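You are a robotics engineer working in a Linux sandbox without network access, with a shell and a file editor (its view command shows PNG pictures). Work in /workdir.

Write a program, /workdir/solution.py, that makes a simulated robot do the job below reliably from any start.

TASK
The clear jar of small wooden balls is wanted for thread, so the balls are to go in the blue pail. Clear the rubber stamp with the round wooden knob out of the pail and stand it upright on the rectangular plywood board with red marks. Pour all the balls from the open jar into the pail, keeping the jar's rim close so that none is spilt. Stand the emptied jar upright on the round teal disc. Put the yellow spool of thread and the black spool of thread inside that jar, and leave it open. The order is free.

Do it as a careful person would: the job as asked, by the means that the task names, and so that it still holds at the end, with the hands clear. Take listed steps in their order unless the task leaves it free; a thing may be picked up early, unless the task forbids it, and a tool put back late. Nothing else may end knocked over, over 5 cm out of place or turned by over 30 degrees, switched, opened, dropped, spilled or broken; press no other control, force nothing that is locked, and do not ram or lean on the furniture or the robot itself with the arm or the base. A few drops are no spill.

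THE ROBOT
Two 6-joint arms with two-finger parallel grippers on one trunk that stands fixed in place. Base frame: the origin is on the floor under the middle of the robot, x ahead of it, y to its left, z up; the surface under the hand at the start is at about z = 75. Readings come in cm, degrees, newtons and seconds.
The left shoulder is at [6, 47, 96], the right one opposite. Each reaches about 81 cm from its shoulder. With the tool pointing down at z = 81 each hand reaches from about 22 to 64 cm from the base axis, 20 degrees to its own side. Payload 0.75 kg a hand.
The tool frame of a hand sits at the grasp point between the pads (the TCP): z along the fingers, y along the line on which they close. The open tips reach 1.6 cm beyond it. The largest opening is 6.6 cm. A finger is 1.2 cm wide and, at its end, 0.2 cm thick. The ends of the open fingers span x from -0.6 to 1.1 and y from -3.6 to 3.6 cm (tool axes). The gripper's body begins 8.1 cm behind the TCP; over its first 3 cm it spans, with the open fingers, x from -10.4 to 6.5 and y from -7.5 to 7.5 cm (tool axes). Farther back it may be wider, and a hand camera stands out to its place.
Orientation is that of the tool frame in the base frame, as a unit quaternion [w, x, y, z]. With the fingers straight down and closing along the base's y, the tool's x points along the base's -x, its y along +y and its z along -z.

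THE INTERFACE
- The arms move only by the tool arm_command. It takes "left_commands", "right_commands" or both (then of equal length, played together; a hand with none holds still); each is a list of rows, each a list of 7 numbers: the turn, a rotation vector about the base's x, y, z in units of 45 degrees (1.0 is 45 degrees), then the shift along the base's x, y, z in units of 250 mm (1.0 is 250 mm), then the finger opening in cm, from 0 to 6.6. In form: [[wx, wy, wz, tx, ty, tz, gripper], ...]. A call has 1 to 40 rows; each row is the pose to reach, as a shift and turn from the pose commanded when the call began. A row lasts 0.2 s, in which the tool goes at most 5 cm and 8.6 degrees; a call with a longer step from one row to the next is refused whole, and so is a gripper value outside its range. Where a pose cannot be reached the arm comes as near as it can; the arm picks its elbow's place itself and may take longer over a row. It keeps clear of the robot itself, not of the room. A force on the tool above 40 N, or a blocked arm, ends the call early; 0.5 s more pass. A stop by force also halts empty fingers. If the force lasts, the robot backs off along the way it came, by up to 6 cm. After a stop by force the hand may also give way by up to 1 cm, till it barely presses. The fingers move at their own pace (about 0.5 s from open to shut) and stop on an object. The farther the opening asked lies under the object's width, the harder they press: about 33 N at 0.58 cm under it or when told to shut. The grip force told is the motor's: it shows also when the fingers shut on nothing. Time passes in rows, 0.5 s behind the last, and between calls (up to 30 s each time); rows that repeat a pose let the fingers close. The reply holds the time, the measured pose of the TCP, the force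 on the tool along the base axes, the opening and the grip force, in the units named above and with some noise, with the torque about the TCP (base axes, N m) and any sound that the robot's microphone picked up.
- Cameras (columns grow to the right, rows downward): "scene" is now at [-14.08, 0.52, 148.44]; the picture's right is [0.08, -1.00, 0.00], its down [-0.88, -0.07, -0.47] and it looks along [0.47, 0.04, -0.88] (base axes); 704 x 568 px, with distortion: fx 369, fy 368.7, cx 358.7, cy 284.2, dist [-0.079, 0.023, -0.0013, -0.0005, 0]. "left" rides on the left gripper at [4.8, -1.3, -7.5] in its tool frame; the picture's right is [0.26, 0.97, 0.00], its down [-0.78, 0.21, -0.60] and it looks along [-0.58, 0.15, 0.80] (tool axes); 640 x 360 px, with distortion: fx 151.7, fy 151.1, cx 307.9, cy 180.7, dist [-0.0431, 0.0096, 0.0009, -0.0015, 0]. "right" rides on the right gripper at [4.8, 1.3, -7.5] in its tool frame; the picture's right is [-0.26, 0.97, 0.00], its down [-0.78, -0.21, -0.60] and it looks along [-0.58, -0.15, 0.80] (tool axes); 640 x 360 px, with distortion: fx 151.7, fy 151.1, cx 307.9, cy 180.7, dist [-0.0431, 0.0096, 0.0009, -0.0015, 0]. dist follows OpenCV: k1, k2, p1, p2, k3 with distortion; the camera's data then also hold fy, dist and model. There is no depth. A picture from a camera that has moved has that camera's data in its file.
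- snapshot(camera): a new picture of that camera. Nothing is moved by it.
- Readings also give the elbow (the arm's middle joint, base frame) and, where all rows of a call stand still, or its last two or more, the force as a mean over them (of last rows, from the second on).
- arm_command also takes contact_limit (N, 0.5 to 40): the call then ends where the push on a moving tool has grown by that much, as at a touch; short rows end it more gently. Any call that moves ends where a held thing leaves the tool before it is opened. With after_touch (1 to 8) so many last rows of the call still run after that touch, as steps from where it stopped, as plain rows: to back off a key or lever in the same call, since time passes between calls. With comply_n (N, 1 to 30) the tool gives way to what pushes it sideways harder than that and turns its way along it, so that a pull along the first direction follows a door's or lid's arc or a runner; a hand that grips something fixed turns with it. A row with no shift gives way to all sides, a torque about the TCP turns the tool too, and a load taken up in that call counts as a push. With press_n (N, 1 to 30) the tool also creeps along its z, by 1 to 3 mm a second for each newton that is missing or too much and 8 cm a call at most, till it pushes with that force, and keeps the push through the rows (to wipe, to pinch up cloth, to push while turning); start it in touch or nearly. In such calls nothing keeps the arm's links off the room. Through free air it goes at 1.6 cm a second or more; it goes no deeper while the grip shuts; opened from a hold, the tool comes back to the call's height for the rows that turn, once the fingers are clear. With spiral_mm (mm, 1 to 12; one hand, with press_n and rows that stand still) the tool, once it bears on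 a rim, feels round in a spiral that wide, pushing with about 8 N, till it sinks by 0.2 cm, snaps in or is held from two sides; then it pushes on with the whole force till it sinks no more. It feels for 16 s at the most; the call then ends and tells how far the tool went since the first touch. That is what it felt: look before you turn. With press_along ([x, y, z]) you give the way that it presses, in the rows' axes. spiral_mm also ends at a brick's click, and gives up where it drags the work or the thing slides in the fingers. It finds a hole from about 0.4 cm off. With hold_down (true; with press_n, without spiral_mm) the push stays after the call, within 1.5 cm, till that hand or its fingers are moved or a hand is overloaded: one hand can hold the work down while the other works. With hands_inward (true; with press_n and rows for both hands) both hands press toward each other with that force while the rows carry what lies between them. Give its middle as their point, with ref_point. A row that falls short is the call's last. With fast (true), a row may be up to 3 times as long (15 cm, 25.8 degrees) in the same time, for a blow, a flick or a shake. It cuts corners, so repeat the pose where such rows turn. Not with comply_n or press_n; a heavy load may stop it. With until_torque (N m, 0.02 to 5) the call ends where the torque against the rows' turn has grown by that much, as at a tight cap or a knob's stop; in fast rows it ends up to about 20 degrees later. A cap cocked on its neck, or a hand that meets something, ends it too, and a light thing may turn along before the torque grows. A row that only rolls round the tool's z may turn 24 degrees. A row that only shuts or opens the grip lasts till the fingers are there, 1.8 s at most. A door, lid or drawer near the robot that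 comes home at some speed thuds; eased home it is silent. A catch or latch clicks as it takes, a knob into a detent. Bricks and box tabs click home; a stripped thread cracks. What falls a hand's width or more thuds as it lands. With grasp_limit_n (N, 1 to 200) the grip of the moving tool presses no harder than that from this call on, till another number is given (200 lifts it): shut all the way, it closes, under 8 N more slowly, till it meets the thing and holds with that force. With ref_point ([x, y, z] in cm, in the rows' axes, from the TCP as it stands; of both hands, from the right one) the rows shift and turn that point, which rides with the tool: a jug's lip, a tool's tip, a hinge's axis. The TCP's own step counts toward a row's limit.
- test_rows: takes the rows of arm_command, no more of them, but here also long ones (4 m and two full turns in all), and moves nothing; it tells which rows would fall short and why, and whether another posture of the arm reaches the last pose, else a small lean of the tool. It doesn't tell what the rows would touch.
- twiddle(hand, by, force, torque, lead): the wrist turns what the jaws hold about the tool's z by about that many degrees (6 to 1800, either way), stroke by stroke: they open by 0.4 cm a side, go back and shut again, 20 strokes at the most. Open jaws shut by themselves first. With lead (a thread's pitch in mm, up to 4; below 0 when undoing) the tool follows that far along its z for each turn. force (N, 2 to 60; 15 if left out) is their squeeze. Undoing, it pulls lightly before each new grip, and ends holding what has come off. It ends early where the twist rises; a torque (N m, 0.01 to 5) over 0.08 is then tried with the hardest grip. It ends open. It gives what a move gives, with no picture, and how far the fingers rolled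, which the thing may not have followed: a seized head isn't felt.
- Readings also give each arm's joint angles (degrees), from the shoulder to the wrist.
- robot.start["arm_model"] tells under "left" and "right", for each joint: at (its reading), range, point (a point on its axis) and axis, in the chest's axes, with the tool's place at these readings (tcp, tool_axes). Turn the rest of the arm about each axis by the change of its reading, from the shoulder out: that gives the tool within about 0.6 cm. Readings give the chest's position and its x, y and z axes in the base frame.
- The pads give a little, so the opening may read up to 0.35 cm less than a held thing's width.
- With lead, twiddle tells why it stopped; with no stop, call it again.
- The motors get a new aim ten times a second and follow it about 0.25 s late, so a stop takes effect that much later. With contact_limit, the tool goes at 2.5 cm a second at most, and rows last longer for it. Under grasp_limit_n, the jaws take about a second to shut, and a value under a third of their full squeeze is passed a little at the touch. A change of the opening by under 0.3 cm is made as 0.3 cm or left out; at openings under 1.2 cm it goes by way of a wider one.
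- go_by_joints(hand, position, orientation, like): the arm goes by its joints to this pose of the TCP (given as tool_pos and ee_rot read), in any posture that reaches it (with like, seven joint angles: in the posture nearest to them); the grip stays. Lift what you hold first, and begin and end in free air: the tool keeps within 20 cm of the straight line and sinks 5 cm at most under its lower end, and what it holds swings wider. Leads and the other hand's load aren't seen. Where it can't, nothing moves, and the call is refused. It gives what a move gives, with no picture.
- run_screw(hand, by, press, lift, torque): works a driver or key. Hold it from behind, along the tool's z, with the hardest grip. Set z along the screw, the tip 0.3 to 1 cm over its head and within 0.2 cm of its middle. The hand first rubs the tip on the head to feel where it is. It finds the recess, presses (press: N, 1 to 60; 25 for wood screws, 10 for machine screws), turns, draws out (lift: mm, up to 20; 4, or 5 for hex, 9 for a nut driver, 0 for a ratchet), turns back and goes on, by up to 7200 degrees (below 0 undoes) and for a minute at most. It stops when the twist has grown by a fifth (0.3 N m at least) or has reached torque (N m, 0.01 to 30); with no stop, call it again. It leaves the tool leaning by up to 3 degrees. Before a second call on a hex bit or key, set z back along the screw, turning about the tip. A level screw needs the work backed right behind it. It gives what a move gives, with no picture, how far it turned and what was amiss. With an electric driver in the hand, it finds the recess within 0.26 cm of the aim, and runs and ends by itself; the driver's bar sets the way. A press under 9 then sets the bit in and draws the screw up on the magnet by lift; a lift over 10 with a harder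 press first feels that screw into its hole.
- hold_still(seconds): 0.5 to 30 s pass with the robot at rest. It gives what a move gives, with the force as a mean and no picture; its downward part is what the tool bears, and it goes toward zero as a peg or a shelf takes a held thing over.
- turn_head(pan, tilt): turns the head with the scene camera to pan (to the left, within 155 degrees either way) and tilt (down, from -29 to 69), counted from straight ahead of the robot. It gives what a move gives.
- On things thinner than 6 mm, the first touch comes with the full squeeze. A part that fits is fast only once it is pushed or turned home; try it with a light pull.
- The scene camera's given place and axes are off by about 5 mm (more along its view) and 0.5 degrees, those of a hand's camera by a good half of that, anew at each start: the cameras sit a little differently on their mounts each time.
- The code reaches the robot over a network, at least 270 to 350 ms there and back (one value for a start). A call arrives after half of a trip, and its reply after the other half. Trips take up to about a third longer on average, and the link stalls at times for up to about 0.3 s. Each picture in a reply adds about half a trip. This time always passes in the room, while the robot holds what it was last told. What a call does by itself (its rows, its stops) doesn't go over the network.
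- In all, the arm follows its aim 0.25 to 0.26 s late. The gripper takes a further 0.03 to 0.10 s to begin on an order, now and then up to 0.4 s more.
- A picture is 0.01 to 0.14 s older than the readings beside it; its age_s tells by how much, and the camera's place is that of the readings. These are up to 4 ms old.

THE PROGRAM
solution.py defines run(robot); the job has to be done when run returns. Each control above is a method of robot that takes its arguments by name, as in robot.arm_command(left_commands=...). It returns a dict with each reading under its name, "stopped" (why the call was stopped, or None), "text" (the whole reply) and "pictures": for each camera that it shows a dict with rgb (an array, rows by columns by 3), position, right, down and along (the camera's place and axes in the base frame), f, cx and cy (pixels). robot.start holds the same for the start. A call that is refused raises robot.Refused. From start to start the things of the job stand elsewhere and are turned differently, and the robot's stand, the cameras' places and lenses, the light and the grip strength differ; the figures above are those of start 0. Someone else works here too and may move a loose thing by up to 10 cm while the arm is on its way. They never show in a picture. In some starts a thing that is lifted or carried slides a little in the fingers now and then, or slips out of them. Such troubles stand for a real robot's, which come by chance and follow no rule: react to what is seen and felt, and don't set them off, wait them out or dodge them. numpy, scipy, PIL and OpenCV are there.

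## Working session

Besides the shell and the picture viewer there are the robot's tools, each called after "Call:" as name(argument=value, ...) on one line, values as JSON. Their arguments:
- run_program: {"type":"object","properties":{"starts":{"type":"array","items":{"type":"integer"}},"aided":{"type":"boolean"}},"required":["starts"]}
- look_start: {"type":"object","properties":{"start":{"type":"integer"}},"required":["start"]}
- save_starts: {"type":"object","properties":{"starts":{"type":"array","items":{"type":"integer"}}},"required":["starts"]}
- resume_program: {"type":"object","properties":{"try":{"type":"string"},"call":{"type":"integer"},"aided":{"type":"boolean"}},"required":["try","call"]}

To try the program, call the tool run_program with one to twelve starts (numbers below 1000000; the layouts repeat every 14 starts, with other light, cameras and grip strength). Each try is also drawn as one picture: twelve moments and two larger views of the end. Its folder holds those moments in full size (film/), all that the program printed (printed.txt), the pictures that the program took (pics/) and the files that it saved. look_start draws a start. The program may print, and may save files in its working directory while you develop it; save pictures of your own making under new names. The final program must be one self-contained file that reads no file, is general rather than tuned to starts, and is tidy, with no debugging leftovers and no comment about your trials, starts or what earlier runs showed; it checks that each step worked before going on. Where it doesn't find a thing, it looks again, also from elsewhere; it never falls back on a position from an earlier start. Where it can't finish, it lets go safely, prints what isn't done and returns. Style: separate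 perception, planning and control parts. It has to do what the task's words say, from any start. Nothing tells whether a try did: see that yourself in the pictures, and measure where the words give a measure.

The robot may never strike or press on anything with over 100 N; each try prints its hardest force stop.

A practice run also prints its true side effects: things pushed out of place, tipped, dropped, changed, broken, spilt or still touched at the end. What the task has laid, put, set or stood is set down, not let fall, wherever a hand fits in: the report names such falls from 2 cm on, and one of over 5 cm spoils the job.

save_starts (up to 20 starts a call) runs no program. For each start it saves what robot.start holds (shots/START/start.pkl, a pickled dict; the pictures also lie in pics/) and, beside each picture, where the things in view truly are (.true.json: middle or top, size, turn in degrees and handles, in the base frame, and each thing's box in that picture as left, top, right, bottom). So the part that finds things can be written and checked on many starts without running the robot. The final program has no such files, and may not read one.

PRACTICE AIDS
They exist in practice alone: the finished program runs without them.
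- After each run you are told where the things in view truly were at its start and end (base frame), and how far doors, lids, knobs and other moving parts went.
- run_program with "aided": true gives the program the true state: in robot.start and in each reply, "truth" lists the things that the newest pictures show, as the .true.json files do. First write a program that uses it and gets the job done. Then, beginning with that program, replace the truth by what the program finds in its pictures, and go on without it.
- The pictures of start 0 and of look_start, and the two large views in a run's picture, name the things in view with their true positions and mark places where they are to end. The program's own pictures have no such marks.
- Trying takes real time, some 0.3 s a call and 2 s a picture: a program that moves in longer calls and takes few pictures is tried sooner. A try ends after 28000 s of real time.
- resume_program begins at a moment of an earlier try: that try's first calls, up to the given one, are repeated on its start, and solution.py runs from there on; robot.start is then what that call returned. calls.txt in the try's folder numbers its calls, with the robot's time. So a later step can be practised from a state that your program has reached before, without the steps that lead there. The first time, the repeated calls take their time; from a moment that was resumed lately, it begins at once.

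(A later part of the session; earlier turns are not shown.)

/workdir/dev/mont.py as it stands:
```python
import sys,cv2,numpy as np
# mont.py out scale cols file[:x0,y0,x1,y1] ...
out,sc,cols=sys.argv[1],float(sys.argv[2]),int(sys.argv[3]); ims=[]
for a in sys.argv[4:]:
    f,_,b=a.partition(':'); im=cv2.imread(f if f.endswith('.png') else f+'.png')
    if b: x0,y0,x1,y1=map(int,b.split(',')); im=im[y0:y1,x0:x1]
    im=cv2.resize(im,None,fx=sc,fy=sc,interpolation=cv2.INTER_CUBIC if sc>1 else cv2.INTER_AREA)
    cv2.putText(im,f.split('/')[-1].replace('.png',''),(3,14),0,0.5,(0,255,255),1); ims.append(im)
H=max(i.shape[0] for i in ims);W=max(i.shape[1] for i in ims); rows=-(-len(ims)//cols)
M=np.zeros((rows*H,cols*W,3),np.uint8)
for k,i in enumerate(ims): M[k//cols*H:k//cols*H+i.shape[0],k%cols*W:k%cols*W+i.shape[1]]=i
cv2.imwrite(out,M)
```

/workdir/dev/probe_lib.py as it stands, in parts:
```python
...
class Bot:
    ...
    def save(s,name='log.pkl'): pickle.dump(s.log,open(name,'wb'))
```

```bash
cd /workdir && cat src/c_planning.py src/d_control.py
```

```text
# ======================================================================================
# Planning
# ======================================================================================

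SHOULDERS = {"left": np.array([6.0, 47.0, 96.0]), "right": np.array([6.0, -47.0, 96.0])}
UPPER_ARM, UPPER_ARM_BEND, FOREARM, HAND_LENGTH = 30.59, np.radians(11.24), 30.0, 19.98
JOINT_RANGES = np.array([(-175, 175), (-104, 70), (34, 178), (-175, 175), (-105, 126), (-175, 175)])

# The wrist is bent one way to reach down and the other way to reach ahead.
DOWN, AHEAD = 1, -1

# Radius and height of what stands in the hand's way, besides the pail.
SHAPES = {"stamp": (STAMP_RADIUS, KNOB_HEIGHT + KNOB_RADIUS), "jar": (JAR_RADIUS, JAR_HEIGHT),
          "yellow": (SPOOL_RADIUS, SPOOL_HEIGHT), "black": (SPOOL_RADIUS, SPOOL_HEIGHT)}
AMPLE = 2.5

# The back of the table holds tall things that are no part of the job.
CLUTTER_FROM, CLUTTER_TOP = 63.0, 93.0

# Roll and pitch of the tool while pouring; the dip keeps the gripper's body above the pail's rim.
TILTING = ((0, 5), (45, 15), (75, 25), (100, 30))
POURING = ((125, 30), (150, 25), (165, 14), (172, 2), (176, -10))
POUR_ROOM = 3.2


class Grip(namedtuple("Grip", "name wrist pitch foot")):
    """A way to hold an upright thing: the tool's pitch, and the thing's foot in tool axes."""

    def tool_pose(self, place, heading):
        axes = tool_axes(heading, self.pitch)
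        return Pose(place - axes @ self.foot, axes)

    def load(self):
        """The held thing's frame in tool axes."""
        return Pose(self.foot, tool_axes(0, self.pitch).T)

    def outline(self):
        radius, height = SHAPES[self.name]
        return self.load().to_world(np.vstack([ring(radius, z) for z in np.linspace(0, height, 5)]))


def grips(name, wrist, pitches, height, depth):
    """Grips that put the point at this height on the thing's axis this far along the fingers."""
    return [Grip(name, wrist, pitch, np.array([PAD_X, 0, depth]) - height * tool_axes(0, pitch)[2])
            for pitch in pitches]


def tool_axes(heading, pitch, roll=0.0):
    """Fingers toward the heading, pitched below the level, closing sideways unless rolled."""
    return (turn(np.radians(heading) * UP) @ turn([0, np.radians(90 + pitch), 0])
            @ turn(np.radians(roll) * UP))


def heading_of(pose):
    return np.degrees(np.arctan2(-pose.R[0, 1], pose.R[1, 1]))


def pitch_of(pose):
    return np.degrees(np.arctan2(-pose.R[2, 2], -pose.R[2, 0]))


def bearing(arm, place):
    offset = place - SHOULDERS[arm.hand]
    return np.degrees(np.arctan2(offset[1], offset[0]))


def hand_points(opening):
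    """The outline of fingers, rail, camera bracket, hand camera and wrist, in tool axes."""
    return np.vstack([
        finger_points(opening, step=1.35),
        lattice([-1.8, 1.8], np.linspace(-7.5, 7.5, 11), [-8.1, -10.3]),
        lattice([-4.0, 2.8], np.linspace(-3, 3, 5), [-8.1, -10.3]),
        lattice(np.linspace(-10.6, -5.0, 5), np.linspace(-2.9, 2.9, 5), [-9.5]),
        lattice([-11.7], np.linspace(-2.9, 2.9, 5), [-11.0, -12.4, -13.7]),
        lattice([4.3, 6.5], np.linspace(-2.5, 2.5, 4), [-7.1, -9.3]),
        *[ring(3.5, z) for z in np.arange(-24.0, -11.0, 2.0)]])


def joint_angles(arm, wrist, pose):
    """The six joint angles for a tool pose; a pose out of reach gives the stretched arm."""
    pose = arm.as_read(pose)
    reach = pose.p - HAND_LENGTH * pose.R[:, 2] - SHOULDERS[arm.hand]
    length = np.clip(np.linalg.norm(reach), 1.0, UPPER_ARM + FOREARM - 0.01)
    yaw, lean = np.arctan2(reach[1], reach[0]), np.arctan2(np.hypot(*reach[:2]), reach[2])
    upper = lean - np.arccos((UPPER_ARM ** 2 + length ** 2 - FOREARM ** 2) / (2 * UPPER_ARM * length))
    fore = lean + np.arccos((FOREARM ** 2 + length ** 2 - UPPER_ARM ** 2) / (2 * FOREARM * length))
    rest = (turn(yaw * UP) @ turn([0, fore, 0])).T @ pose.R
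    side = 1 if arm.hand == "right" else -1
    return np.degrees([side * yaw, upper - UPPER_ARM_BEND, fore - upper + UPPER_ARM_BEND,
                       side * np.arctan2(wrist * rest[1, 2], wrist * rest[0, 2]),
                       wrist * np.arccos(np.clip(rest[2, 2], -1, 1)),
                       side * np.arctan2(wrist * rest[2, 1], -wrist * rest[2, 0])])


def steps(poses, length=3.0, angle=6.0):
    """The way through these poses in short steps, without the first pose."""
    path = []
    for start, end in zip(poses, poses[1:]):
        count = int(np.ceil(max(np.linalg.norm(end.p - start.p) / length, 1e-3,
                                np.degrees(np.linalg.norm(turn_of(end.R @ start.R.T))) / angle)))
        path += [start.blend(end, (k + 1) / count) for k in range(count)]
    return path


def ease(arm, wrist, path):
    """Degrees that the joints keep from their limits, from a straight wrist and from a flip."""
    angles = np.array([joint_angles(arm, wrist, pose) for pose in path])
    return min((angles - JOINT_RANGES[:, 0]).min(), (JOINT_RANGES[:, 1] - angles).min(),
               np.abs(angles[:, 4]).min() - 12, 60 - np.abs(np.diff(angles, axis=0)).max(initial=0))


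def room(outline, path, things):
    """The least gap along a path between points that ride on the tool and the things."""
    points = np.vstack([pose.to_world(outline) for pose in path])
    gap = min(points[:, 2].min() - TABLE,
              np.maximum(CLUTTER_FROM - points[:, 0], points[:, 2] - CLUTTER_TOP).min())
    for name, foot in things.items():
        out, up = np.hypot(*(points - foot)[:, :2].T), points[:, 2] - foot[2]
        if name == "pail":
            wall = np.interp(up, [0, PAIL_HEIGHT], [PAIL_FOOT_RADIUS, PAIL_RADIUS])
            gap = min(gap, np.hypot(out - wall, np.maximum(up - PAIL_HEIGHT, 0)).min())
        elif name in SHAPES:
            beyond = np.maximum(np.column_stack([out, up]) - SHAPES[name], 0)
            gap = min(gap, np.linalg.norm(beyond, axis=1).min())
    return gap


def without(things, *names):
    return {name: place for name, place in things.items() if name not in names}


def best_reach(arm, grip, place, opening, things):
    """Merit and pose of the best heading for the grip at this place; below zero it is too tight."""
    outline, options = hand_points(opening), []
    for swing in range(-120, 121, 10):
        pose = grip.tool_pose(place, bearing(arm, place) + swing)
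        back = pose.shifted(-8 * pose.R[:, 2] if grip.wrist == AHEAD else 3 * UP)
        gap = room(outline, steps([back, pose, pose.shifted(9 * UP)]), things)
        spare = ease(arm, grip.wrist, [back, pose, pose.shifted(3 * UP)])
        merit = min(gap, 2.0) + min(spare, 8) / 16 + min(spare, 24) / 60 - abs(swing) / 150
        options.append((merit if gap >= 0.8 and spare >= 0 else -1.0, pose))
    return max(options, key=lambda option: option[0])


def plan_reach(arm, grip, place, opening, things):
    score, pose = best_reach(arm, grip, place, opening, things)
    if score < 0:
        raise Setback(f"there is no room for the hand with the {grip.name}")
    return pose


def choose_grip(arm, candidates, opening, *sites):
    """The grip that suits all sites (place, things around it); earlier candidates are preferred."""
    scores = [min(best_reach(arm, grip, place, opening, things)[0] for place, things in sites)
              - 0.15 * rank for rank, grip in enumerate(candidates)]
    return candidates[int(np.argmax(scores))]


def plan_route(arm, wrist, outline, start, goal, things):
    """Up, across at the lowest height that clears everything, and down.

    Up there the fingers are raised as far as the joints need it.
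    """
    steepest = max(pitch_of(start), pitch_of(goal))
    needed = min(6.0, ease(arm, wrist, [start]) - 0.5, ease(arm, wrist, [goal]) - 0.5)
    for height in max(start.p[2], goal.p[2]) + np.arange(0, 32, 2):
        for pitch in steepest - np.arange(0, 42, 3):
            across = [Pose(at_height(end.p, height), tool_axes(heading_of(end), min(pitch_of(end), pitch)))
                      for end in (start, goal)]
            if ease(arm, wrist, steps([start, *across, goal])) >= needed:
                if room(outline, across[:1] + steps(across), things) >= AMPLE:
                    return across + [goal]
                break
    raise Setback("there is no free way for the hand")


def plan_view(arm, point, heading, steepest, distance):
    """A tool pose whose camera sees a point just clear of the fingers, as steeply as the arm allows."""
    for pitch in range(steepest, 40, -4):
        axes = tool_axes(heading, pitch)
        pose = Pose(point - axes @ (arm.mount.p + [0, 0, distance]), axes)
        if ease(arm, DOWN, [pose]) > 12:
            break
    return pose


def plan_pour(arm, grip, pail):
    """Tool poses that turn the jar over, its lip as near the pail's middle and rim as the hand allows.

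    Till the balls are about to roll, the whole hand stays above the rim.
    """
    mouth = grip.load().to_world(ring(MOUTH_RADIUS, JAR_HEIGHT, 24))
    outline = np.vstack([hand_points(2 * JAR_RADIUS), grip.outline()])
    lips = sorted(lattice(np.arange(-5.0, -1.9, 0.5), [0], RIM + np.arange(1, 18, 0.5)),
                  key=lambda lip: lip[2] - lip[0])

    def pouring(roll, pitch, above):
        axes = tool_axes(0, pitch, roll)
        lowest = min(mouth @ axes.T, key=lambda point: point[2])
        for lip in lips:
            pose = Pose(lip - lowest, axes)
            if room(outline, [pose], {"pail": TABLE * UP}) >= POUR_ROOM:
                break
        return pose.shifted(above * max(RIM + POUR_ROOM - pose.to_world(outline)[:, 2].min(), 0) * UP)

    local = ([pouring(*turns, True) for turns in TILTING] + [pouring(*turns, False) for turns in POURING])
    options = []
    for swing in range(-50, 51, 10):
        frame = Pose(at_height(pail, 0), turn(np.radians(bearing(arm, pail) + swing) * UP))
        poses = [frame.carry(pose) for pose in local]
        options.append((min(ease(arm, AHEAD, poses[:1] + steps(poses)), 12) - abs(swing) / 20, poses))
    score, poses = max(options, key=lambda option: option[0])
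    if score < -2:
        raise Setback("the arm cannot turn the jar over the pail")
    return poses[:len(TILTING)], poses[len(TILTING):]

# ======================================================================================
# Control
# ======================================================================================

PARKING = {DOWN: (24.0, 112.0, 88.0), AHEAD: (38.0, 102.0, 5.0)}  # ahead of shoulder, height, pitch


class Arm:
    """One arm with its hand camera. Its pose is the motors' reading, corrected by that camera."""

    def __init__(self, robot, hand):
        self.robot, self.hand = robot, hand
        self.opening, self.held, self.held_width = OPEN, None, 0.0
        self.error, self.located_at = np.zeros(6), None
        self.update(robot.start)
        view = View(robot.start["pictures"][hand])
        self.stated_mount = self.mount = self.read.inverse().carry(view.pose)
        self.mount_fit, self.table = 0.5, None
        self.calibrate(view)

    def update(self, reply):
        w, x, y, z = reply[f"{self.hand}_ee_rot"]
        self.read = Pose(np.array(reply[f"{self.hand}_tool_pos"], float),
                         Rotation.from_quat([x, y, z, w]).as_matrix())
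        self.joints = np.array(reply[f"{self.hand}_joint angles"], float)
        self.width = reply[f"{self.hand}_gripper_width"]

    def corrected(self, error):
        return Pose(self.read.p + error[3:], turn(error[:3]) @ self.read.R)

    def as_read(self, pose):
        return Pose(pose.p - self.error[3:], turn(self.error[:3]).T @ pose.R)

    @property
    def pose(self):
        return self.corrected(self.error)

    @property
    def wrist(self):
        return DOWN if self.joints[5] > 0 else AHEAD

    def outline(self):
        points = hand_points(self.width)
        return np.vstack([points, self.held.outline()]) if self.held else points

    def load(self):
        """The frame of the thing in the hand."""
        return self.pose.carry(self.held.load())

    def calibrate(self, view):
        """Keep the best fit of the camera's mount to the open fingertips."""
        if self.width > OPEN - 0.1 and self.mount_fit < 0.9:
            shift, fit = find_camera_mount(view, self.read)
            if fit > self.mount_fit:
                self.mount, self.mount_fit = self.stated_mount.shifted(shift), fit

    def look(self, survey=None):
        """A picture from the hand; with a survey, the hand also finds its own pose in it."""
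        view = View(self.robot.snapshot(camera=self.hand)["pictures"][self.hand])
        self.read = view.pose.carry(self.stated_mount.inverse())
        self.calibrate(view)
        view.pose = self.pose.carry(self.mount)
        for side in (1, -1):
            finger = finger_points(self.width, length=7.0)
            finger = np.vstack([finger[finger[:, 1] * side > 0],
                                lattice([-4.0], side * (self.width / 2 + np.array([0.4, 7.0])), [-8.0])])
            view.hide(self.pose.to_world(finger))
        if survey is not None:
            self.locate(view, survey)
        if self.table is None:
            self.table = table_colour(view)
        view.table = self.table
        return view

    def locate(self, view, survey):
        """Update the pose correction, trusting the old one the less the more the joints have turned."""
        change = 90.0 if self.located_at is None else np.abs(self.joints - self.located_at).max()
        spread = np.repeat([np.radians(min(0.5 + change / 24, 4.0)), min(0.15 + change / 120, 0.9)], 3)
        error = locate_hand(view, survey, lambda e: self.corrected(e).carry(self.mount), self.error, spread)
        if error is not None:
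            self.error, self.located_at = error, self.joints
            view.pose = self.pose.carry(self.mount)

    def level(self, view, point, height):
        """Correct the hand's height by a point that it sees and whose true height is known."""
        self.error[5] += np.clip(height - point[2], -1.6, 1.6)
        view.pose = self.pose.carry(self.mount)
        return at_height(point, height)

    def command(self, rows, **options):
        reply = self.robot.arm_command(**{f"{self.hand}_commands": rows}, **options)
        self.update(reply)
        self.check_hold()
        if reply["stopped"]:
            raise Setback(f"the {self.hand} hand was stopped ({reply['stopped']})")

    def check_hold(self):
        if self.held and self.width < self.held_width - 1.2:
            lost, self.held = self.held, None
            raise Setback(f"the {lost.name} slipped out of the fingers")

    def row(self, pose):
        """The row that takes the hand from where it is to the pose."""
        rotation = turn_of(self.as_read(pose).R @ self.read.R.T)
        return [*map(float, np.degrees(rotation) / 45), *map(float, (pose.p - self.pose.p) / 25),
                float(self.opening)]

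    def move(self, *poses, pace=1.0):
        poses = list(poses)
        while poses:
            path = []
            while poses and len(path) < 22:
                start = path[-1] if path else self.pose
                leg = steps([start, poses[0]], 3.5 * pace, 6.0 * pace)
                if len(path) + len(leg) <= 22:
                    poses.pop(0)
                path = (path + leg)[:22]
            self.command([self.row(pose) for pose in path])
            if np.linalg.norm(path[-1].p - self.pose.p) > 4.5:
                raise Setback(f"the {self.hand} hand falls short of its way")

    def settle(self, pose, tolerance=0.2, pace=0.5):
        """Move to the pose, then make up for what the soft joints leave undone."""
        for _ in range(5):
            if np.linalg.norm(pose.p - self.pose.p) < tolerance:
                return
            self.move(pose, pace=pace)
        if np.linalg.norm(pose.p - self.pose.p) > tolerance + 0.6:
            raise Setback(f"the {self.hand} hand does not get to its place")

    def travel(self, goal, things):
        self.move(*plan_route(self, self.wrist, self.outline(), self.pose, goal, things))

    def parking(self, wrist):
        ahead, height, pitch = PARKING[wrist]
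        return Pose(at_height(SHOULDERS[self.hand] + [ahead, 0, 0], height), tool_axes(0, pitch))

    def park(self, things):
        """Go out of the head camera's sight of the table."""
        if np.linalg.norm(self.pose.p - self.parking(self.wrist).p) > 6:
            self.travel(self.parking(self.wrist), things)

    def bend_wrist(self, wrist, things):
        """Change over to the other posture of the wrist, away from the things."""
        if self.wrist != wrist:
            self.park(things)
            like = np.insert(joint_angles(self, wrist, self.parking(wrist)), 2, 0.0)
            goal = self.as_read(self.parking(wrist))
            quaternion = np.roll(Rotation.from_matrix(goal.R).as_quat(), 1)
            self.update(self.robot.go_by_joints(hand=self.hand, position=goal.p.tolist(),
                                              orientation=quaternion.tolist(), like=like.tolist()))

    def set_opening(self, opening):
        self.opening = min(opening, OPEN)
        self.command([self.row(self.pose)] * 2)

    def grasp(self, grip, place, width):
        """Shut the fingers on the thing that stands at the place and should be this wide."""
        before = self.opening
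        self.set_opening(0.0)
        if not width - 0.8 < self.width < width + 0.4:
            self.set_opening(before)
            raise Setback(f"the fingers did not take the {grip.name}")
        self.held = grip._replace(pitch=pitch_of(self.pose), foot=self.pose.to_local(place) * [1, 0, 1])
        self.held_width = self.width

    def release(self, opening):
        self.held = None
        self.set_opening(opening)

    def sink(self, pose, start):
        """Go down from this far above the pose in small steps; True if something holds the hand up."""
        self.settle(pose.shifted((start + 1.5) * UP), 0.5)
        self.settle(pose.shifted(start * UP), 0.25)
        stalls = 0
        while stalls < 2 and self.pose.p[2] > pose.p[2] + 0.1:
            height = self.pose.p[2]
            step = min(0.35, height - pose.p[2])
            self.move(Pose(at_height(pose.p, height - step), pose.R))
            stalls = stalls + 1 if height - self.pose.p[2] < 0.45 * step else 0
        return stalls == 2

    def set_down(self, pose, opening):
        """Lower the held thing till it bears on its support, let go, and tell where its foot is."""
        if not self.sink(pose.shifted(-1.5 * UP), 2.7):
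            raise Setback(f"the {self.held.name} finds nothing to stand on")
        if self.pose.p[2] > pose.p[2] + 1.0:
            raise Setback(f"the {self.held.name} meets something on its way down")
        foot = self.load().p
        self.release(opening)
        return foot

    def withdraw(self):
        """Take the fingers off the thing between them, or lift what they hold."""
        along = self.wrist == AHEAD and not self.held
        self.move(self.pose.shifted(-6 * self.pose.R[:, 2] if along else 5 * UP), pace=0.5)
```

```bash
cd /workdir && cat src/e_job.py
```

```text
# ======================================================================================
# The job
# ======================================================================================

FINDERS = {"pail": find_pail, "board": find_board, "disc": find_disc, "jar": find_full_jar,
           "yellow": lambda view: find_spool(view, "yellow"),
           "black": lambda view: find_spool(view, "black")}
SPOOLS = ("yellow", "black")

STAMP_GRIPS = grips("stamp", DOWN, (81, 76, 70, 62), KNOB_HEIGHT, 0.9)
JAR_GRIPS = grips("jar", AHEAD, (30, 35, 40), 4.7, -0.5)
SPOOL_PITCHES, SPOOL_OVERLAP = (90, 82, 74, 66, 58), 0.8
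STAMP_OPENING, SPOOL_OPENING = 5.4, 4.8

# The fingertips stay this far above the jar's rim: in its mouth they have no room to open.
ABOVE_MOUTH = 0.15
ATTEMPTS = 5


class Job:
    def __init__(self, robot):
        self.robot = robot
        self.left, self.right = Arm(robot, "left"), Arm(robot, "right")
        self.things, self.survey, self.done = {}, None, set()
        robot.turn_head(pan=0, tilt=50)

    # Looking.

    def head_view(self):
        view = View(self.robot.snapshot(camera="scene")["pictures"]["scene"])
        view.table = table_colour(view) if self.survey is None else self.survey.table
        return view

    def look_around(self, *needed):
        """Survey the table with both hands out of the way; what is needed is sought further."""
        for arm in (self.left, self.right):
            arm.park(self.things)
        self.survey = self.head_view()
        skipped = self.done | {arm.held.name for arm in (self.left, self.right) if arm.held}
        for name, find in FINDERS.items():
            if name not in skipped:
                place = find(self.survey)
                if place is None and name in needed:
                    place = self.search(name)
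                if place is not None:
                    self.things[name] = place
        note("things", {k: v[:2].round(1).tolist() for k, v in self.things.items()})

    def search(self, name):
        """Look for a thing with a hand camera, from several places above the table."""
        arm = self.right if self.left.held or not self.right.held else self.left
        arm.bend_wrist(DOWN, self.things)
        for y in (-32, -14, 4, 22):
            spot = np.array([42.0, y if arm is self.right else -y, TABLE])
            arm.travel(plan_view(arm, spot, bearing(arm, spot), 66, 38), self.things)
            place = FINDERS[name](arm.look(self.survey))
            if place is not None:
                break
        arm.park(self.things)
        if place is None:
            raise Setback(f"the {name} is not to be seen")
        return place

    def check_unmoved(self, name):
        place = FINDERS[name](self.head_view())
        note("unmoved", place, self.things[name])
        if place is None or flat_distance(place, self.things[name]) > 1.2:
            raise Setback(f"the {name} is no longer where it was")

    def pail_under(self, arm, view):
        """The pail's foot as the hand above it sees it."""
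        rim = find_rim(view, self.things["pail"], 4.0)
        note("rim", rim, view.score, self.things["pail"])
        if rim is None or flat_distance(rim, self.things["pail"]) > 3.0:
            raise Setback("the pail is no longer where it was")
        return arm.level(view, rim, RIM) - PAIL_HEIGHT * UP

    # The stamp.

    def clear_stamp(self):
        self.look_around("pail", "board")
        if not self.left.held:
            self.take_stamp()
        self.stand_stamp()

    def take_stamp(self):
        arm, pail = self.left, self.things["pail"]
        knob = pail + (PAIL_FLOOR + KNOB_HEIGHT) * UP
        arm.opening = OPEN
        arm.travel(plan_view(arm, knob, bearing(arm, pail), 72, 28), self.things)
        view = arm.look(self.survey)
        pail = self.pail_under(arm, view)
        things = {**self.things, "pail": pail}
        foot = self.stamp_foot(view, pail + PAIL_FLOOR * UP, 5.5)
        grip = choose_grip(arm, STAMP_GRIPS, STAMP_OPENING, (foot, things))
        heading = heading_of(plan_reach(arm, grip, foot, STAMP_OPENING, things))
        note("grip", grip.pitch, heading - bearing(arm, foot), foot - pail)
        arm.opening = STAMP_OPENING
        for height in (9.0, 3.2):
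            arm.settle(grip.tool_pose(foot + height * UP, heading), 0.5)
            foot = self.stamp_foot(arm.look(), foot, 1.5)
        arm.settle(grip.tool_pose(foot, heading))
        arm.grasp(grip, foot, 2 * KNOB_RADIUS)
        arm.look()
        arm.withdraw()

    @staticmethod
    def stamp_foot(view, near, reach):
        knob = find_knob(view, near + KNOB_HEIGHT * UP, reach)
        note("knob", knob, view.score)
        if knob is None:
            raise Setback("the stamp is not where it was")
        sight = knob.centre - view.pose.p
        return at_height(view.pose.p + sight * (near[2] + KNOB_HEIGHT - view.pose.p[2]) / sight[2], near[2])

    def stand_stamp(self):
        arm = self.left
        pose = plan_reach(arm, arm.held, self.things["board"], OPEN, self.things)
        heading = heading_of(pose)
        arm.travel(pose.shifted(11 * UP + 1.5 * tool_axes(heading, 0)[:, 2]), self.things)
        view = arm.look(self.survey)
        board = find_board(view, around(self.things["board"], 3))
        note("board", board, view.score, self.things["board"])
        if board is None:
            self.check_unmoved("board")
            board = self.things["board"]
        foot = arm.set_down(arm.held.tool_pose(board, heading), OPEN)
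        self.things["stamp"] = board
        arm.withdraw()
        view = arm.look()
        stands = shows_knob(view, foot + KNOB_HEIGHT * UP)
        note("stamp at", foot, view.score)
        if not stands:
            raise Setback("the stamp does not stand on the board")
        self.done |= {"stamp", "board"}

    # The jar.

    def empty_jar(self):
        self.look_around("pail", "disc", "jar")
        if not self.right.held:
            self.take_jar()
        if "balls" not in self.done:
            self.pour()
        self.stand_jar()

    def take_jar(self):
        arm, foot, others = self.right, self.things["jar"], without(self.things, "jar")
        grip = choose_grip(arm, JAR_GRIPS, OPEN, (foot, others), (self.things["disc"], others))
        pose = plan_reach(arm, grip, foot, OPEN, others)
        heading, back = heading_of(pose), -pose.R[:, 2]
        arm.opening = OPEN
        arm.bend_wrist(AHEAD, self.things)
        arm.travel(pose.shifted(10 * back + 3 * UP), self.things)
        view = arm.look(self.survey)
        seen = find_full_jar(view, around(foot, 3))
        note("jar", seen, view.score, foot, fit_jar_sides(view, foot), view.score, find_clear_jar(view, foot, 3), view.score)
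        if seen is None:
            raise Setback("the jar is no longer where it was")
        for distance in (7.0, 3.8):
            arm.settle(grip.tool_pose(foot, heading).shifted(distance * back), 0.3)
            view = arm.look()
            note("jar clear", find_clear_jar(view, foot, 2), view.score)
            foot = fit_jar_sides(view, foot)
            note("jar sides", foot, view.score)
            if foot is None:
                raise Setback("the jar is no longer where it was")
        pose = grip.tool_pose(foot, heading)
        arm.settle(pose.shifted(2.6 * back), 0.15)
        arm.settle(pose)
        arm.grasp(grip, foot, 2 * JAR_RADIUS)
        arm.look()
        del self.things["jar"]
        arm.withdraw()

    def pour(self):
        arm = self.right
        tilting, pouring = plan_pour(arm, arm.held, self.things["pail"])
        arm.travel(tilting[0], self.things)
        arm.look()
        arm.move(*tilting[1:])
        try:
            shift = self.pail_under(arm, arm.look()) - self.things["pail"]
            self.tip_out([pose.shifted(shift) for pose in pouring])
        finally:
            if arm.held:
                arm.move(*[pose.shifted(2 * UP) for pose in tilting[::-1]])

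    def tip_out(self, poses):
        """Turn the jar over till it is empty; balls that lodge at its shoulder are shaken out."""
        arm = self.right
        arm.move(poses[0], pace=0.7)
        v = arm.look(); note('rim2', find_rim(v, self.things["pail"], 4.0), v.score)
        arm.move(*poses[1:-1], pace=0.5)
        for _ in range(4):
            arm.look()
            arm.move(poses[-3].shifted(2 * UP))
            left = ball_area(arm.look(), arm.load())
            note("balls", left)
            if left < 0.12:
                self.done.add("balls")
                break
            arm.move(*poses[-2:], pace=0.5)
            arm.move(*[Pose(poses[-1].p, poses[-1].R @ turn(roll * UP)) for roll in (-0.2, 0.0) * 3])
        arm.move(*[pose.shifted(2 * UP) for pose in poses[1::-1]])
        if "balls" not in self.done:
            raise Setback("balls stay in the jar")

    def stand_jar(self):
        arm, disc = self.right, self.things["disc"]
        pose = plan_reach(arm, arm.held, disc, OPEN, self.things)
        arm.travel(pose.shifted(-9 * pose.R[:, 2] + 2 * UP), self.things)
        view = arm.look(self.survey)
        seen = find_disc(view, around(disc, 4))
        edge = fit_disc(view, disc if seen is None else seen)
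        note("disc", seen, view.score, edge, ranged(view, edge), disc)
        self.check_unmoved("disc")
        pose = arm.held.tool_pose(disc, heading_of(pose))
        arm.move(pose.shifted(5 * UP))
        self.things["jar"] = at_height(arm.set_down(pose, OPEN), disc[2])
        self.done.add("jar")
        arm.withdraw()
        view = arm.look()
        seen = find_disc(view, around(disc, 4))
        edge = fit_disc(view, disc if seen is None else seen)
        note("disc", seen, view.score, edge, ranged(view, edge), disc)
        note("jar at", self.things["jar"], find_clear_jar(view, self.things["jar"], 2), view.score)

    # The spools.

    def stow(self, name):
        self.look_around(name)
        self.right.bend_wrist(DOWN, self.things)
        if not self.right.held:
            self.take_spool(name)
        self.put_in_jar()

    def take_spool(self, name):
        arm, foot, others = self.right, self.things[name], without(self.things, name)
        candidates = grips(name, DOWN, SPOOL_PITCHES, SPOOL_HEIGHT, TIP - SPOOL_OVERLAP)
        grip = choose_grip(arm, candidates, SPOOL_OPENING, (foot, others),
                           (self.things["jar"] + 6 * UP, without(others, "jar")))
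        pose = plan_reach(arm, grip, foot, SPOOL_OPENING, others)
        note("spool grip", grip.pitch, heading_of(pose) - bearing(arm, foot))
        arm.opening = SPOOL_OPENING
        arm.travel(pose.shifted(8 * UP), self.things)
        foot = self.spool_foot(arm.look(self.survey), foot, 2.5)
        arm.settle(grip.tool_pose(foot + 2.3 * UP, heading_of(pose)), 0.4)
        foot = self.spool_foot(arm.look(), foot, 1.0)
        arm.settle(grip.tool_pose(foot, heading_of(pose)))
        arm.grasp(grip, foot, 2 * SPOOL_RADIUS)
        arm.look()
        del self.things[name]
        arm.withdraw()

    def spool_foot(self, view, near, reach):
        flange = find_flange(view, near + SPOOL_HEIGHT * UP, reach)
        note("flange", flange, view.score)
        if flange is None:
            raise Setback("the spool is no longer where it was")
        return self.right.level(view, ranged(view, flange), near[2] + SPOOL_HEIGHT) - SPOOL_HEIGHT * UP

    def look_at_jar(self, reach, survey=None):
        arm = self.right
        view = arm.look(survey)
        if arm.held:
            view.hide(arm.pose.to_world(arm.held.outline()))
        jar = find_clear_jar(view, self.things["jar"], reach)
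        note("jar", jar, view.score, self.things["jar"])
        if jar is None:
            raise Setback("the jar is no longer where it was")
        self.things["jar"] = jar
        return view

    def put_in_jar(self):
        arm, grip = self.right, self.right.held
        jar, others = self.things["jar"], without(self.things, "jar")
        heading = heading_of(plan_reach(arm, grip, jar + 6 * UP, 3.5, others))
        aside = plan_view(arm, jar + 4 * UP, heading, 70, 21)
        arm.travel(aside, self.things)
        self.look_at_jar(3.0, self.survey)
        arm.settle(grip.tool_pose(self.things["jar"] + (JAR_HEIGHT + 2.0) * UP, heading), 0.6)
        self.look_at_jar(1.0, self.survey)
        pose = grip.tool_pose(self.things["jar"] + (JAR_HEIGHT + 0.6) * UP, heading)
        arm.settle(pose, 0.25)
        tips = pose.to_world([PAD_X, 0, TIP])[2]
        pose = pose.shifted((jar[2] + JAR_HEIGHT + ABOVE_MOUTH - tips) * UP)
        rests = arm.sink(pose, 1.2)
        note("rests", rests, arm.pose.p - pose.p)
        arm.look()
        arm.release(arm.width + 0.6)
        if not rests:
            arm.set_opening(2.0)
        arm.withdraw()
        arm.opening = OPEN
        arm.travel(aside, self.things)
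        view = self.look_at_jar(2.0, self.survey)
        area = thread_area(view, self.things["jar"], grip.name)
        note("thread", {name: thread_area(view, self.things["jar"], name) for name in SPOOLS})
        if area < 0.5:
            raise Setback(f"the {grip.name} spool is not in the jar")
        self.done.add(grip.name)

    # Carrying on after a setback.

    def attempt(self, task, *arguments):
        for _ in range(ATTEMPTS):
            try:
                task(*arguments)
                return True
            except (Setback, self.robot.Refused) as setback:
                print(f"Setback: {setback}.")
                self.retreat()
        return False

    def retreat(self):
        for arm in (self.left, self.right):
            if arm.pose.p[2] < RIM:
                try:
                    arm.withdraw()
                except Setback as setback:
                    print(f"Setback: {setback}.")


def run(robot):
    job = Job(robot)
    if job.attempt(job.clear_stamp) and job.attempt(job.empty_jar):
        for name in SPOOLS:
            job.attempt(job.stow, name)
    job.look_around()
    print("done:", sorted(job.done))
```

```bash
cd /workdir && ls runs | tail -30; grep -n "" runs/009_start8/trace.txt | cut -c1-200 | head -70
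```

```text
002_start0
003_start0
004_start9
007_start2
008_start1
008_start3
008_start4
008_start5
009_start0
009_start3
009_start5
009_start6
009_start7
009_start8
1:#1 t1  r turn_head -> [ 30.84 -17.59 116.66] F[ 6.  9. 10.] w6.6
2:#2 t5 look_around/park/travel r 12 rows d[ -0.8  -29.36  -4.69] g6.6 -> [ 30.14 -47.28 112.23] F[12.  1. 10.] w6.6
3:#3 clear_stamp/look_around/head_view snapshot scene
4:   . things {'pail': [42.7, 6.5], 'board': [44.5, 34.9], 'disc': [46.6, -10.9], 'jar': [49.2, -29.6], 'yellow': [38.8, -24.9], 'black': [37.7, -7.4]}
5:#4 t11 clear_stamp/take_stamp/travel l 21 rows d[ 12.5  -38.26 -13.64] g6.6 -> [ 42.34   8.68 102.88] F[ 4. -2.  8.] w6.6
6:#5 clear_stamp/take_stamp/look snapshot left
7:   . located [ 4.44 -1.59 -2.37] [ 1.04 -0.43  0.08] matches 32 
8:   . rim [42.39  6.7  92.81] 0.60380167 [42.74  6.5  75.  ]
9:   . knob Circle(centre=array([42.62,  6.41, 81.62]), scale=np.float64(0.8469260441232074), support=np.float64(0.9027777777777778)) 0.2462943907827139
10:   . grip 81 7.105427357601002e-15 [ 0.23 -0.3   0.4 ]
11:#6 t15 clear_stamp/take_stamp/settle l 7 rows d[ -0.63  -1.96 -10.54] g5.4 -> [41.91  6.97 92.25] F[ 5. -4.  6.] w5.41
12:#7 clear_stamp/take_stamp/look snapshot left
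13:   . knob Circle(centre=array([42.87,  6.4 , 81.56]), scale=np.float64(0.8398431243687472), support=np.float64(0.6111111111111112)) 0.24623118117451667
14:#8 t17 clear_stamp/take_stamp/settle l 4 rows d[ 0.01 -0.24 -5.74] g5.4 -> [41.82  6.64 86.46] F[ 4. -4.  6.] w5.41
15:#9 clear_stamp/take_stamp/look snapshot left
16:   . knob Circle(centre=array([42.85,  6.53, 81.39]), scale=np.float64(0.9556797205300229), support=np.float64(0.6527777777777778)) 0.3160436600446701
17:#10 t18 clear_stamp/take_stamp/settle l 2 rows d[-0.03  0.27 -3.16] g5.4 -> [41.71  6.64 83.29] F[ 4. -4.  6.] w5.41
18:#11 t20 clear_stamp/take_stamp/settle l 1 rows d[ 0.11  0.26 -0.03] g5.4 -> [41.7   6.98 82.75] F[ 5. -7.  4.] w5.41
19:#12 t21 clear_stamp/take_stamp/settle l 1 rows d[ 0.12 -0.08  0.51] g5.4 -> [41.62  7.11 82.7 ] F[-7.  7. -2.] w5.41
20:#13 t22 clear_stamp/take_stamp/settle l 1 rows d[ 0.2  -0.21  0.56] g5.4 -> [41.71  7.02 83.  ] F[-10.  10.  -1.] w5.41
21:#14 t23 clear_stamp/take_stamp/settle l 1 rows d[ 0.11 -0.12  0.26] g5.4 -> [41.88  6.87 83.1 ] F[ 1. -2. -1.] w5.41
22:#15 t24 take_stamp/grasp/set_opening l 2 rows d[0. 0. 0.] g0.0 -> [41.92  6.88 83.12] F[ 3. -3. -1.] w2.99
23:#16 clear_stamp/take_stamp/look snapshot left
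24:#17 t26 clear_stamp/take_stamp/withdraw l 3 rows d[0. 0. 5.] g0.0 -> [41.72  7.12 86.57] F[-2.  2. -9.] w1.72
25:Setback: the stamp slipped out of the fingers.
26:#18 t28 attempt/retreat/withdraw l 3 rows d[0. 0. 5.] g0.0 -> [41.71  7.1  86.71] F[-6.  6. -1.] w0.0 stopped in row 1 (left hand): the held thing left the tool; the commanded pose is now the measu
27:Setback: the left hand was stopped (stopped in row 1 (left hand): the held thing left the tool; the commanded pose is now the measured one).
28:#19 t33 look_around/park/travel l 22 rows d[-12.75  40.33  26.01] g0.0 -> [ 29.09  47.22 113.55] F[ -8.  -3. -12.] w0.0
29:#20 t34 look_around/park/travel l 3 rows d[-0.13  0.21 -0.83] g0.0 -> [ 28.9   47.32 112.81] F[-10.  -2. -12.] w0.0
30:#21 clear_stamp/look_around/head_view snapshot scene
31:   . things {'pail': [42.9, 6.6], 'board': [44.5, 34.9], 'disc': [46.6, -10.9], 'jar': [49.2, -29.6], 'yellow': [38.8, -24.9], 'black': [37.7, -7.4]}
32:#22 t40 clear_stamp/take_stamp/travel l 16 rows d[ 12.81 -38.13  -9.49] g6.6 -> [ 42.08   9.07 101.42] F[ 17. -18.   5.] w6.6
33:#23 clear_stamp/take_stamp/look snapshot left
34:   . located [ 4.65 -2.07 -2.44] [ 1.   -0.41 -0.58] matches 17 
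35:   . rim [42.71  6.77 92.2 ] 0.59967864 [42.94  6.56 75.  ]
36:   . knob Circle(centre=array([44.78,  7.25, 81.65]), scale=np.float64(0.8592966322724316), support=np.float64(0.7916666666666666)) 0.1304137259721756
37:   . grip 76 60.0 [2.09 0.47 0.4 ]
38:#24 t46 clear_stamp/take_stamp/settle l 21 rows d[ 1.79 -1.42 -9.04] g5.4 -> [43.53  8.09 93.82] F[-16.  20.  -4.] w5.41
39:#25 t47 clear_stamp/take_stamp/settle l 1 rows d[ 0.34 -0.42 -1.5 ] g5.4 -> [43.56  7.61 92.3 ] F[-17.  17.  -4.] w5.41
40:#26 clear_stamp/take_stamp/look snapshot left
41:   . knob Circle(centre=array([44.31,  5.57, 81.66]), scale=np.float64(0.7642917933501604), support=np.float64(0.7777777777777778)) 0.11417964249849319
42:#27 t49 clear_stamp/take_stamp/settle l 4 rows d[-0.19 -1.58 -5.78] g5.4 -> [43.82  5.98 86.96] F[ 4. -5.  7.] w5.41
43:#28 t50 clear_stamp/take_stamp/settle l 1 rows d[-0.42  0.01 -0.44] g5.4 -> [43.5   5.94 86.51] F[-0.  2.  4.] w5.41
44:#29 clear_stamp/take_stamp/look snapshot left
45:   . knob Circle(centre=array([43.54,  4.88, 81.7 ]), scale=np.float64(0.6692113120463459), support=np.float64(0.6666666666666666)) 0.1271120011806488
46:#30 t52 clear_stamp/take_stamp/settle l 2 rows d[-0.84 -0.6  -3.16] g5.4 -> [42.67  5.49 83.42] F[ 4. -4.  6.] w5.41
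47:#31 t54 take_stamp/grasp/set_opening l 2 rows d[0. 0. 0.] g0.0 -> [42.56  5.48 83.22] F[-2.  4.  5.] w0.0
48:#32 t55 take_stamp/grasp/set_opening l 2 rows d[0. 0. 0.] g5.4 -> [42.52  5.48 83.06] F[ 5. -6.  5.] w5.36
49:Setback: the fingers did not take the stamp.
50:#33 t57 attempt/retreat/withdraw l 3 rows d[0. 0. 5.] g5.4 -> [42.14  6.   85.48] F[-2.  4. -9.] w5.36
51:Setback: there is no free way for the hand.
52:#34 t59 attempt/retreat/withdraw l 3 rows d[0. 0. 5.] g5.4 -> [42.28  5.8  90.54] F[-2.  3. -9.] w5.36
53:Traceback (most recent call last):
54:  File "solution.py", line 1399, in run
55:    _run(_Rec(robot))
56:    ~~~~^^^^^^^^^^^^^
57:  File "solution.py", line 1351, in run
58:    job.look_around()
59:    ~~~~~~~~~~~~~~~^^
60:  File "solution.py", line 1058, in look_around
61:    arm.park(self.things)
62:    ~~~~~~~~^^^^^^^^^^^^^
63:  File "solution.py", line 965, in park
64:    self.travel(self.parking(self.wrist), things)
65:    ~~~~~~~~~~~^^^^^^^^^^^^^^^^^^^^^^^^^^^^^^^^^^
66:  File "solution.py", line 956, in travel
67:    self.move(*plan_route(self, self.wrist, self.outline(), self.pose, goal, things))
68:               ~~~~~~~~~~^^^^^^^^^^^^^^^^^^^^^^^^^^^^^^^^^^^^^^^^^^^^^^^^^^^^^^^^^^^
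69:  File "solution.py", line 782, in plan_route
70:    raise Setback("there is no free way for the hand")
```

```bash
cd /workdir && grep -n "" runs/009_start0/trace.txt | cut -c1-200 | sed -n 50,100p; cat dev/pics.py
```

```text
50:#37 t59 empty_jar/take_jar/settle r 1 rows d[ 0.14 -0.09  0.38] g6.6 -> [ 39.54 -39.78  83.1 ] F[  2.   1. -11.] w6.6
51:#38 empty_jar/take_jar/look snapshot right
52:   . jar clear [ 45.46 -37.07  75.  ] 0.17801905
53:   . jar sides [ 45.65 -36.98  75.  ] 0.035188857
54:#39 t61 empty_jar/take_jar/settle r 3 rows d[ 3.25  0.95 -1.6 ] g6.6 -> [ 42.89 -38.95  82.37] F[-10.  -2.   6.] w6.6
55:#40 t62 empty_jar/take_jar/settle r 1 rows d[-0.09  0.07 -0.92] g6.6 -> [ 42.85 -38.96  81.6 ] F[-10.  -2.   7.] w6.6
56:#41 empty_jar/take_jar/look snapshot right
57:   . jar clear [ 45.32 -37.19  75.  ] 0.17074198
58:   . jar sides [ 45.48 -37.08  75.  ] 0.036923833
59:#42 t64 empty_jar/take_jar/settle r 1 rows d[ 0.71  0.43 -0.69] g6.6 -> [ 43.45 -38.48  80.71] F[-7. -1. 10.] w6.6
60:#43 t65 empty_jar/take_jar/settle r 1 rows d[ 0.12 -0.07  0.14] g6.6 -> [ 43.58 -38.39  80.69] F[-8. -1.  8.] w6.6
61:#44 t66 empty_jar/take_jar/settle r 1 rows d[-0.01 -0.16  0.16] g6.6 -> [ 43.68 -38.57  80.78] F[-1.  2.  3.] w6.6
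62:#45 t67 empty_jar/take_jar/settle r 2 rows d[ 1.93  0.97 -1.23] g6.6 -> [ 45.47 -37.7   79.85] F[-9. -3.  8.] w6.6
63:#46 t68 empty_jar/take_jar/settle r 1 rows d[ 0.14  0.1  -0.3 ] g6.6 -> [ 45.59 -37.54  79.51] F[-9. -1.  7.] w6.6
64:#47 t70 take_jar/grasp/set_opening r 2 rows d[0. 0. 0.] g0.0 -> [ 45.66 -37.44  79.49] F[-9. -1.  6.] w5.31
65:#48 empty_jar/take_jar/look snapshot right
66:#49 t72 empty_jar/take_jar/withdraw r 3 rows d[0. 0. 5.] g0.0 -> [ 45.82 -37.45  83.47] F[  9.   2. -13.] w5.43
67:#50 t76 empty_jar/pour/travel r 19 rows d[-11.14  41.38  17.42] g0.0 -> [ 35.09   3.73 101.  ] F[ -4. -16.   2.] w4.41
68:#51 empty_jar/pour/look snapshot right
69:#52 t81 attempt/empty_jar/pour r 19 rows d[-4.02  1.28 -2.54] g0.0 -> [30.7   4.95 96.84] F[-2. -2. -7.] w4.41
70:#53 empty_jar/pour/look snapshot right
71:   . rim [32.28  5.39 92.23] 0.5245889 [33.31  3.53 75.  ]
72:#54 t84 empty_jar/pour/tip_out r 7 rows d[0.49 1.3  0.47] g0.0 -> [31.25  6.2  98.97] F[ -4. -17.   0.] w4.41
73:#55 pour/tip_out/look snapshot right
74:   . rim2 [32.21  5.21 92.12] 0.6137953
75:#56 t90 empty_jar/pour/tip_out r 21 rows d[-2.68 -4.06 -1.29] g0.0 -> [28.93  2.46 98.49] F[2. 4. 6.] w4.41
76:#57 pour/tip_out/look snapshot right
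77:#58 t92 empty_jar/pour/tip_out r 3 rows d[1.57 1.27 0.99] g0.0 -> [30.03  3.49 96.91] F[ -2.  -1. -10.] w4.41
78:#59 pour/tip_out/look snapshot right
79:   . balls 0.0
80:#60 t94 empty_jar/pour/tip_out r 8 rows d[1.11 2.88 2.45] g0.0 -> [ 31.21   6.36 100.95] F[ -6. -15.  -2.] w4.41
81:#61 t100 attempt/empty_jar/pour r 22 rows d[ 2.56 -2.03  2.07] g0.0 -> [ 33.9    4.79 102.93] F[ 3. 10.  1.] w4.41
82:#62 t101 attempt/empty_jar/pour r 3 rows d[ 0.78 -0.86  0.2 ] g0.0 -> [ 34.67   3.98 103.4 ] F[3. 8. 3.] w4.41
83:#63 t105 empty_jar/stand_jar/travel r 14 rows d[  1.04 -24.62 -16.69] g0.0 -> [ 35.7  -21.03  97.02] F[-1. -1. -4.] w0.0 stopped in row 12 (right hand): the held thing left the tool; the commanded 
84:Setback: the jar slipped out of the fingers.
85:#64 t108 look_around/park/travel r 13 rows d[  7.91 -26.73   5.05] g0.0 -> [ 43.4  -47.65 101.97] F[-11.   0.   4.] w0.0
86:#65 empty_jar/look_around/head_view snapshot scene
87:   . things {'pail': [31.8, 5.0], 'board': [37.9, 25.9], 'disc': [40.3, -14.2], 'yellow': [29.1, -12.1], 'black': [38.1, -30.2], 'stamp': [38.0, 26.0], 'jar': [34.4, 24.0]}
88:Setback: there is no room for the hand with the jar.
89:#66 empty_jar/look_around/head_view snapshot scene
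90:   . things {'pail': [31.8, 5.0], 'board': [37.9, 25.9], 'disc': [40.3, -14.1], 'yellow': [29.1, -12.1], 'black': [38.1, -30.2], 'stamp': [38.0, 26.0], 'jar': [34.0, 24.8]}
91:Setback: there is no room for the hand with the jar.
92:#67 look_around/head_view snapshot scene
93:   . things {'pail': [31.8, 5.0], 'board': [37.9, 25.9], 'disc': [40.3, -14.2], 'yellow': [29.1, -12.2], 'black': [38.1, -30.2], 'stamp': [38.0, 26.0], 'jar': [34.4, 24.0]}
94:done: ['balls', 'board', 'stamp']
95:calls 67 real 230 s cpu 7 s
import sys; sys.path.insert(0,'/workdir/dev')
from rec import *
import subprocess
r=Run('/workdir/runs/'+sys.argv[1],{})
crop=[a for a in sys.argv[4:] if ',' in a]
ns=[int(a) for a in sys.argv[4:] if a.isdigit()]
subprocess.run(['python3','/workdir/dev/mont.py','/tmp/m.png',sys.argv[2],sys.argv[3]]+[r.files[n]+(':'+crop[0] if crop else '') for n in ns])
```

```bash
cd /workdir && grep -n "" runs/009_start5/trace.txt | cut -c1-190 | grep -A14 "#80 " | head -22; python3 dev/pics.py 009_start5 1.0 2 81 83; cp /tmp/m.png /tmp/m1.png; python3 dev/pics.py 009_start6 1.0 2 116 118; python3 - <<E
from PIL import Image
a=Image.open('/tmp/m1.png');b=Image.open('/tmp/m.png')
c=Image.new('RGB',(a.width,a.height+b.height));c.paste(a,(0,0));c.paste(b,(0,a.height));c.save('/tmp/m.png')
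E
```

```text
107:#80 t135 stow/take_spool/travel r 4 rows d[  0.24  -0.11 -13.83] g4.8 -> [41.02 -7.62 88.33] F[3. 1. 5.] w4.79
108:#81 stow/take_spool/look snapshot right
109:   . located [-3.57 -1.09  6.18] [-0.59  0.41 -0.15] matches 7 FAILED
110:   . flange Circle(centre=array([39.39, -6.25, 79.3 ]), scale=np.float64(1.0691639487236522), support=np.float64(0.9305555555555556)) 0.8980461391232286
111:#82 t138 stow/take_spool/settle r 3 rows d[-0.94  0.26 -4.78] g4.8 -> [40.16 -7.49 83.47] F[3. 1. 5.] w4.79
112:#83 stow/take_spool/look snapshot right
113:   . flange None 0.0040778851447006055
114:Setback: the spool is no longer where it was.
115:#84 t139 attempt/retreat/withdraw r 3 rows d[0. 0. 5.] g4.8 -> [39.51 -7.78 86.01] F[-1. -2. -9.] w4.79
116:#85 t145 look_around/park/travel r 22 rows d[ -7.34 -32.64  26.94] g4.8 -> [ 33.24 -40.   115.1 ] F[11.  3.  7.] w4.79
117:#86 t146 look_around/park/travel r 5 rows d[-2.65 -7.41 -2.15] g4.8 -> [ 30.41 -47.41 112.99] F[12.  1.  8.] w4.79
118:#87 stow/look_around/head_view snapshot scene
119:   . things {'pail': [41.5, 7.7], 'board': [47.5, 35.1], 'disc': [51.7, -10.5], 'yellow': [38.0, -12.9], 'black': [35.8, -18.1], 'stamp': [47.4, 35.4], 'jar': [51.8, -10.5]}
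120:   . spool grip 82 -10.0
121:#88 t152 stow/take_spool/travel r 19 rows d[  8.32  34.24 -23.9 ] g4.8 -> [ 38.31 -13.29  89.45] F[2. 2. 6.] w4.79
```

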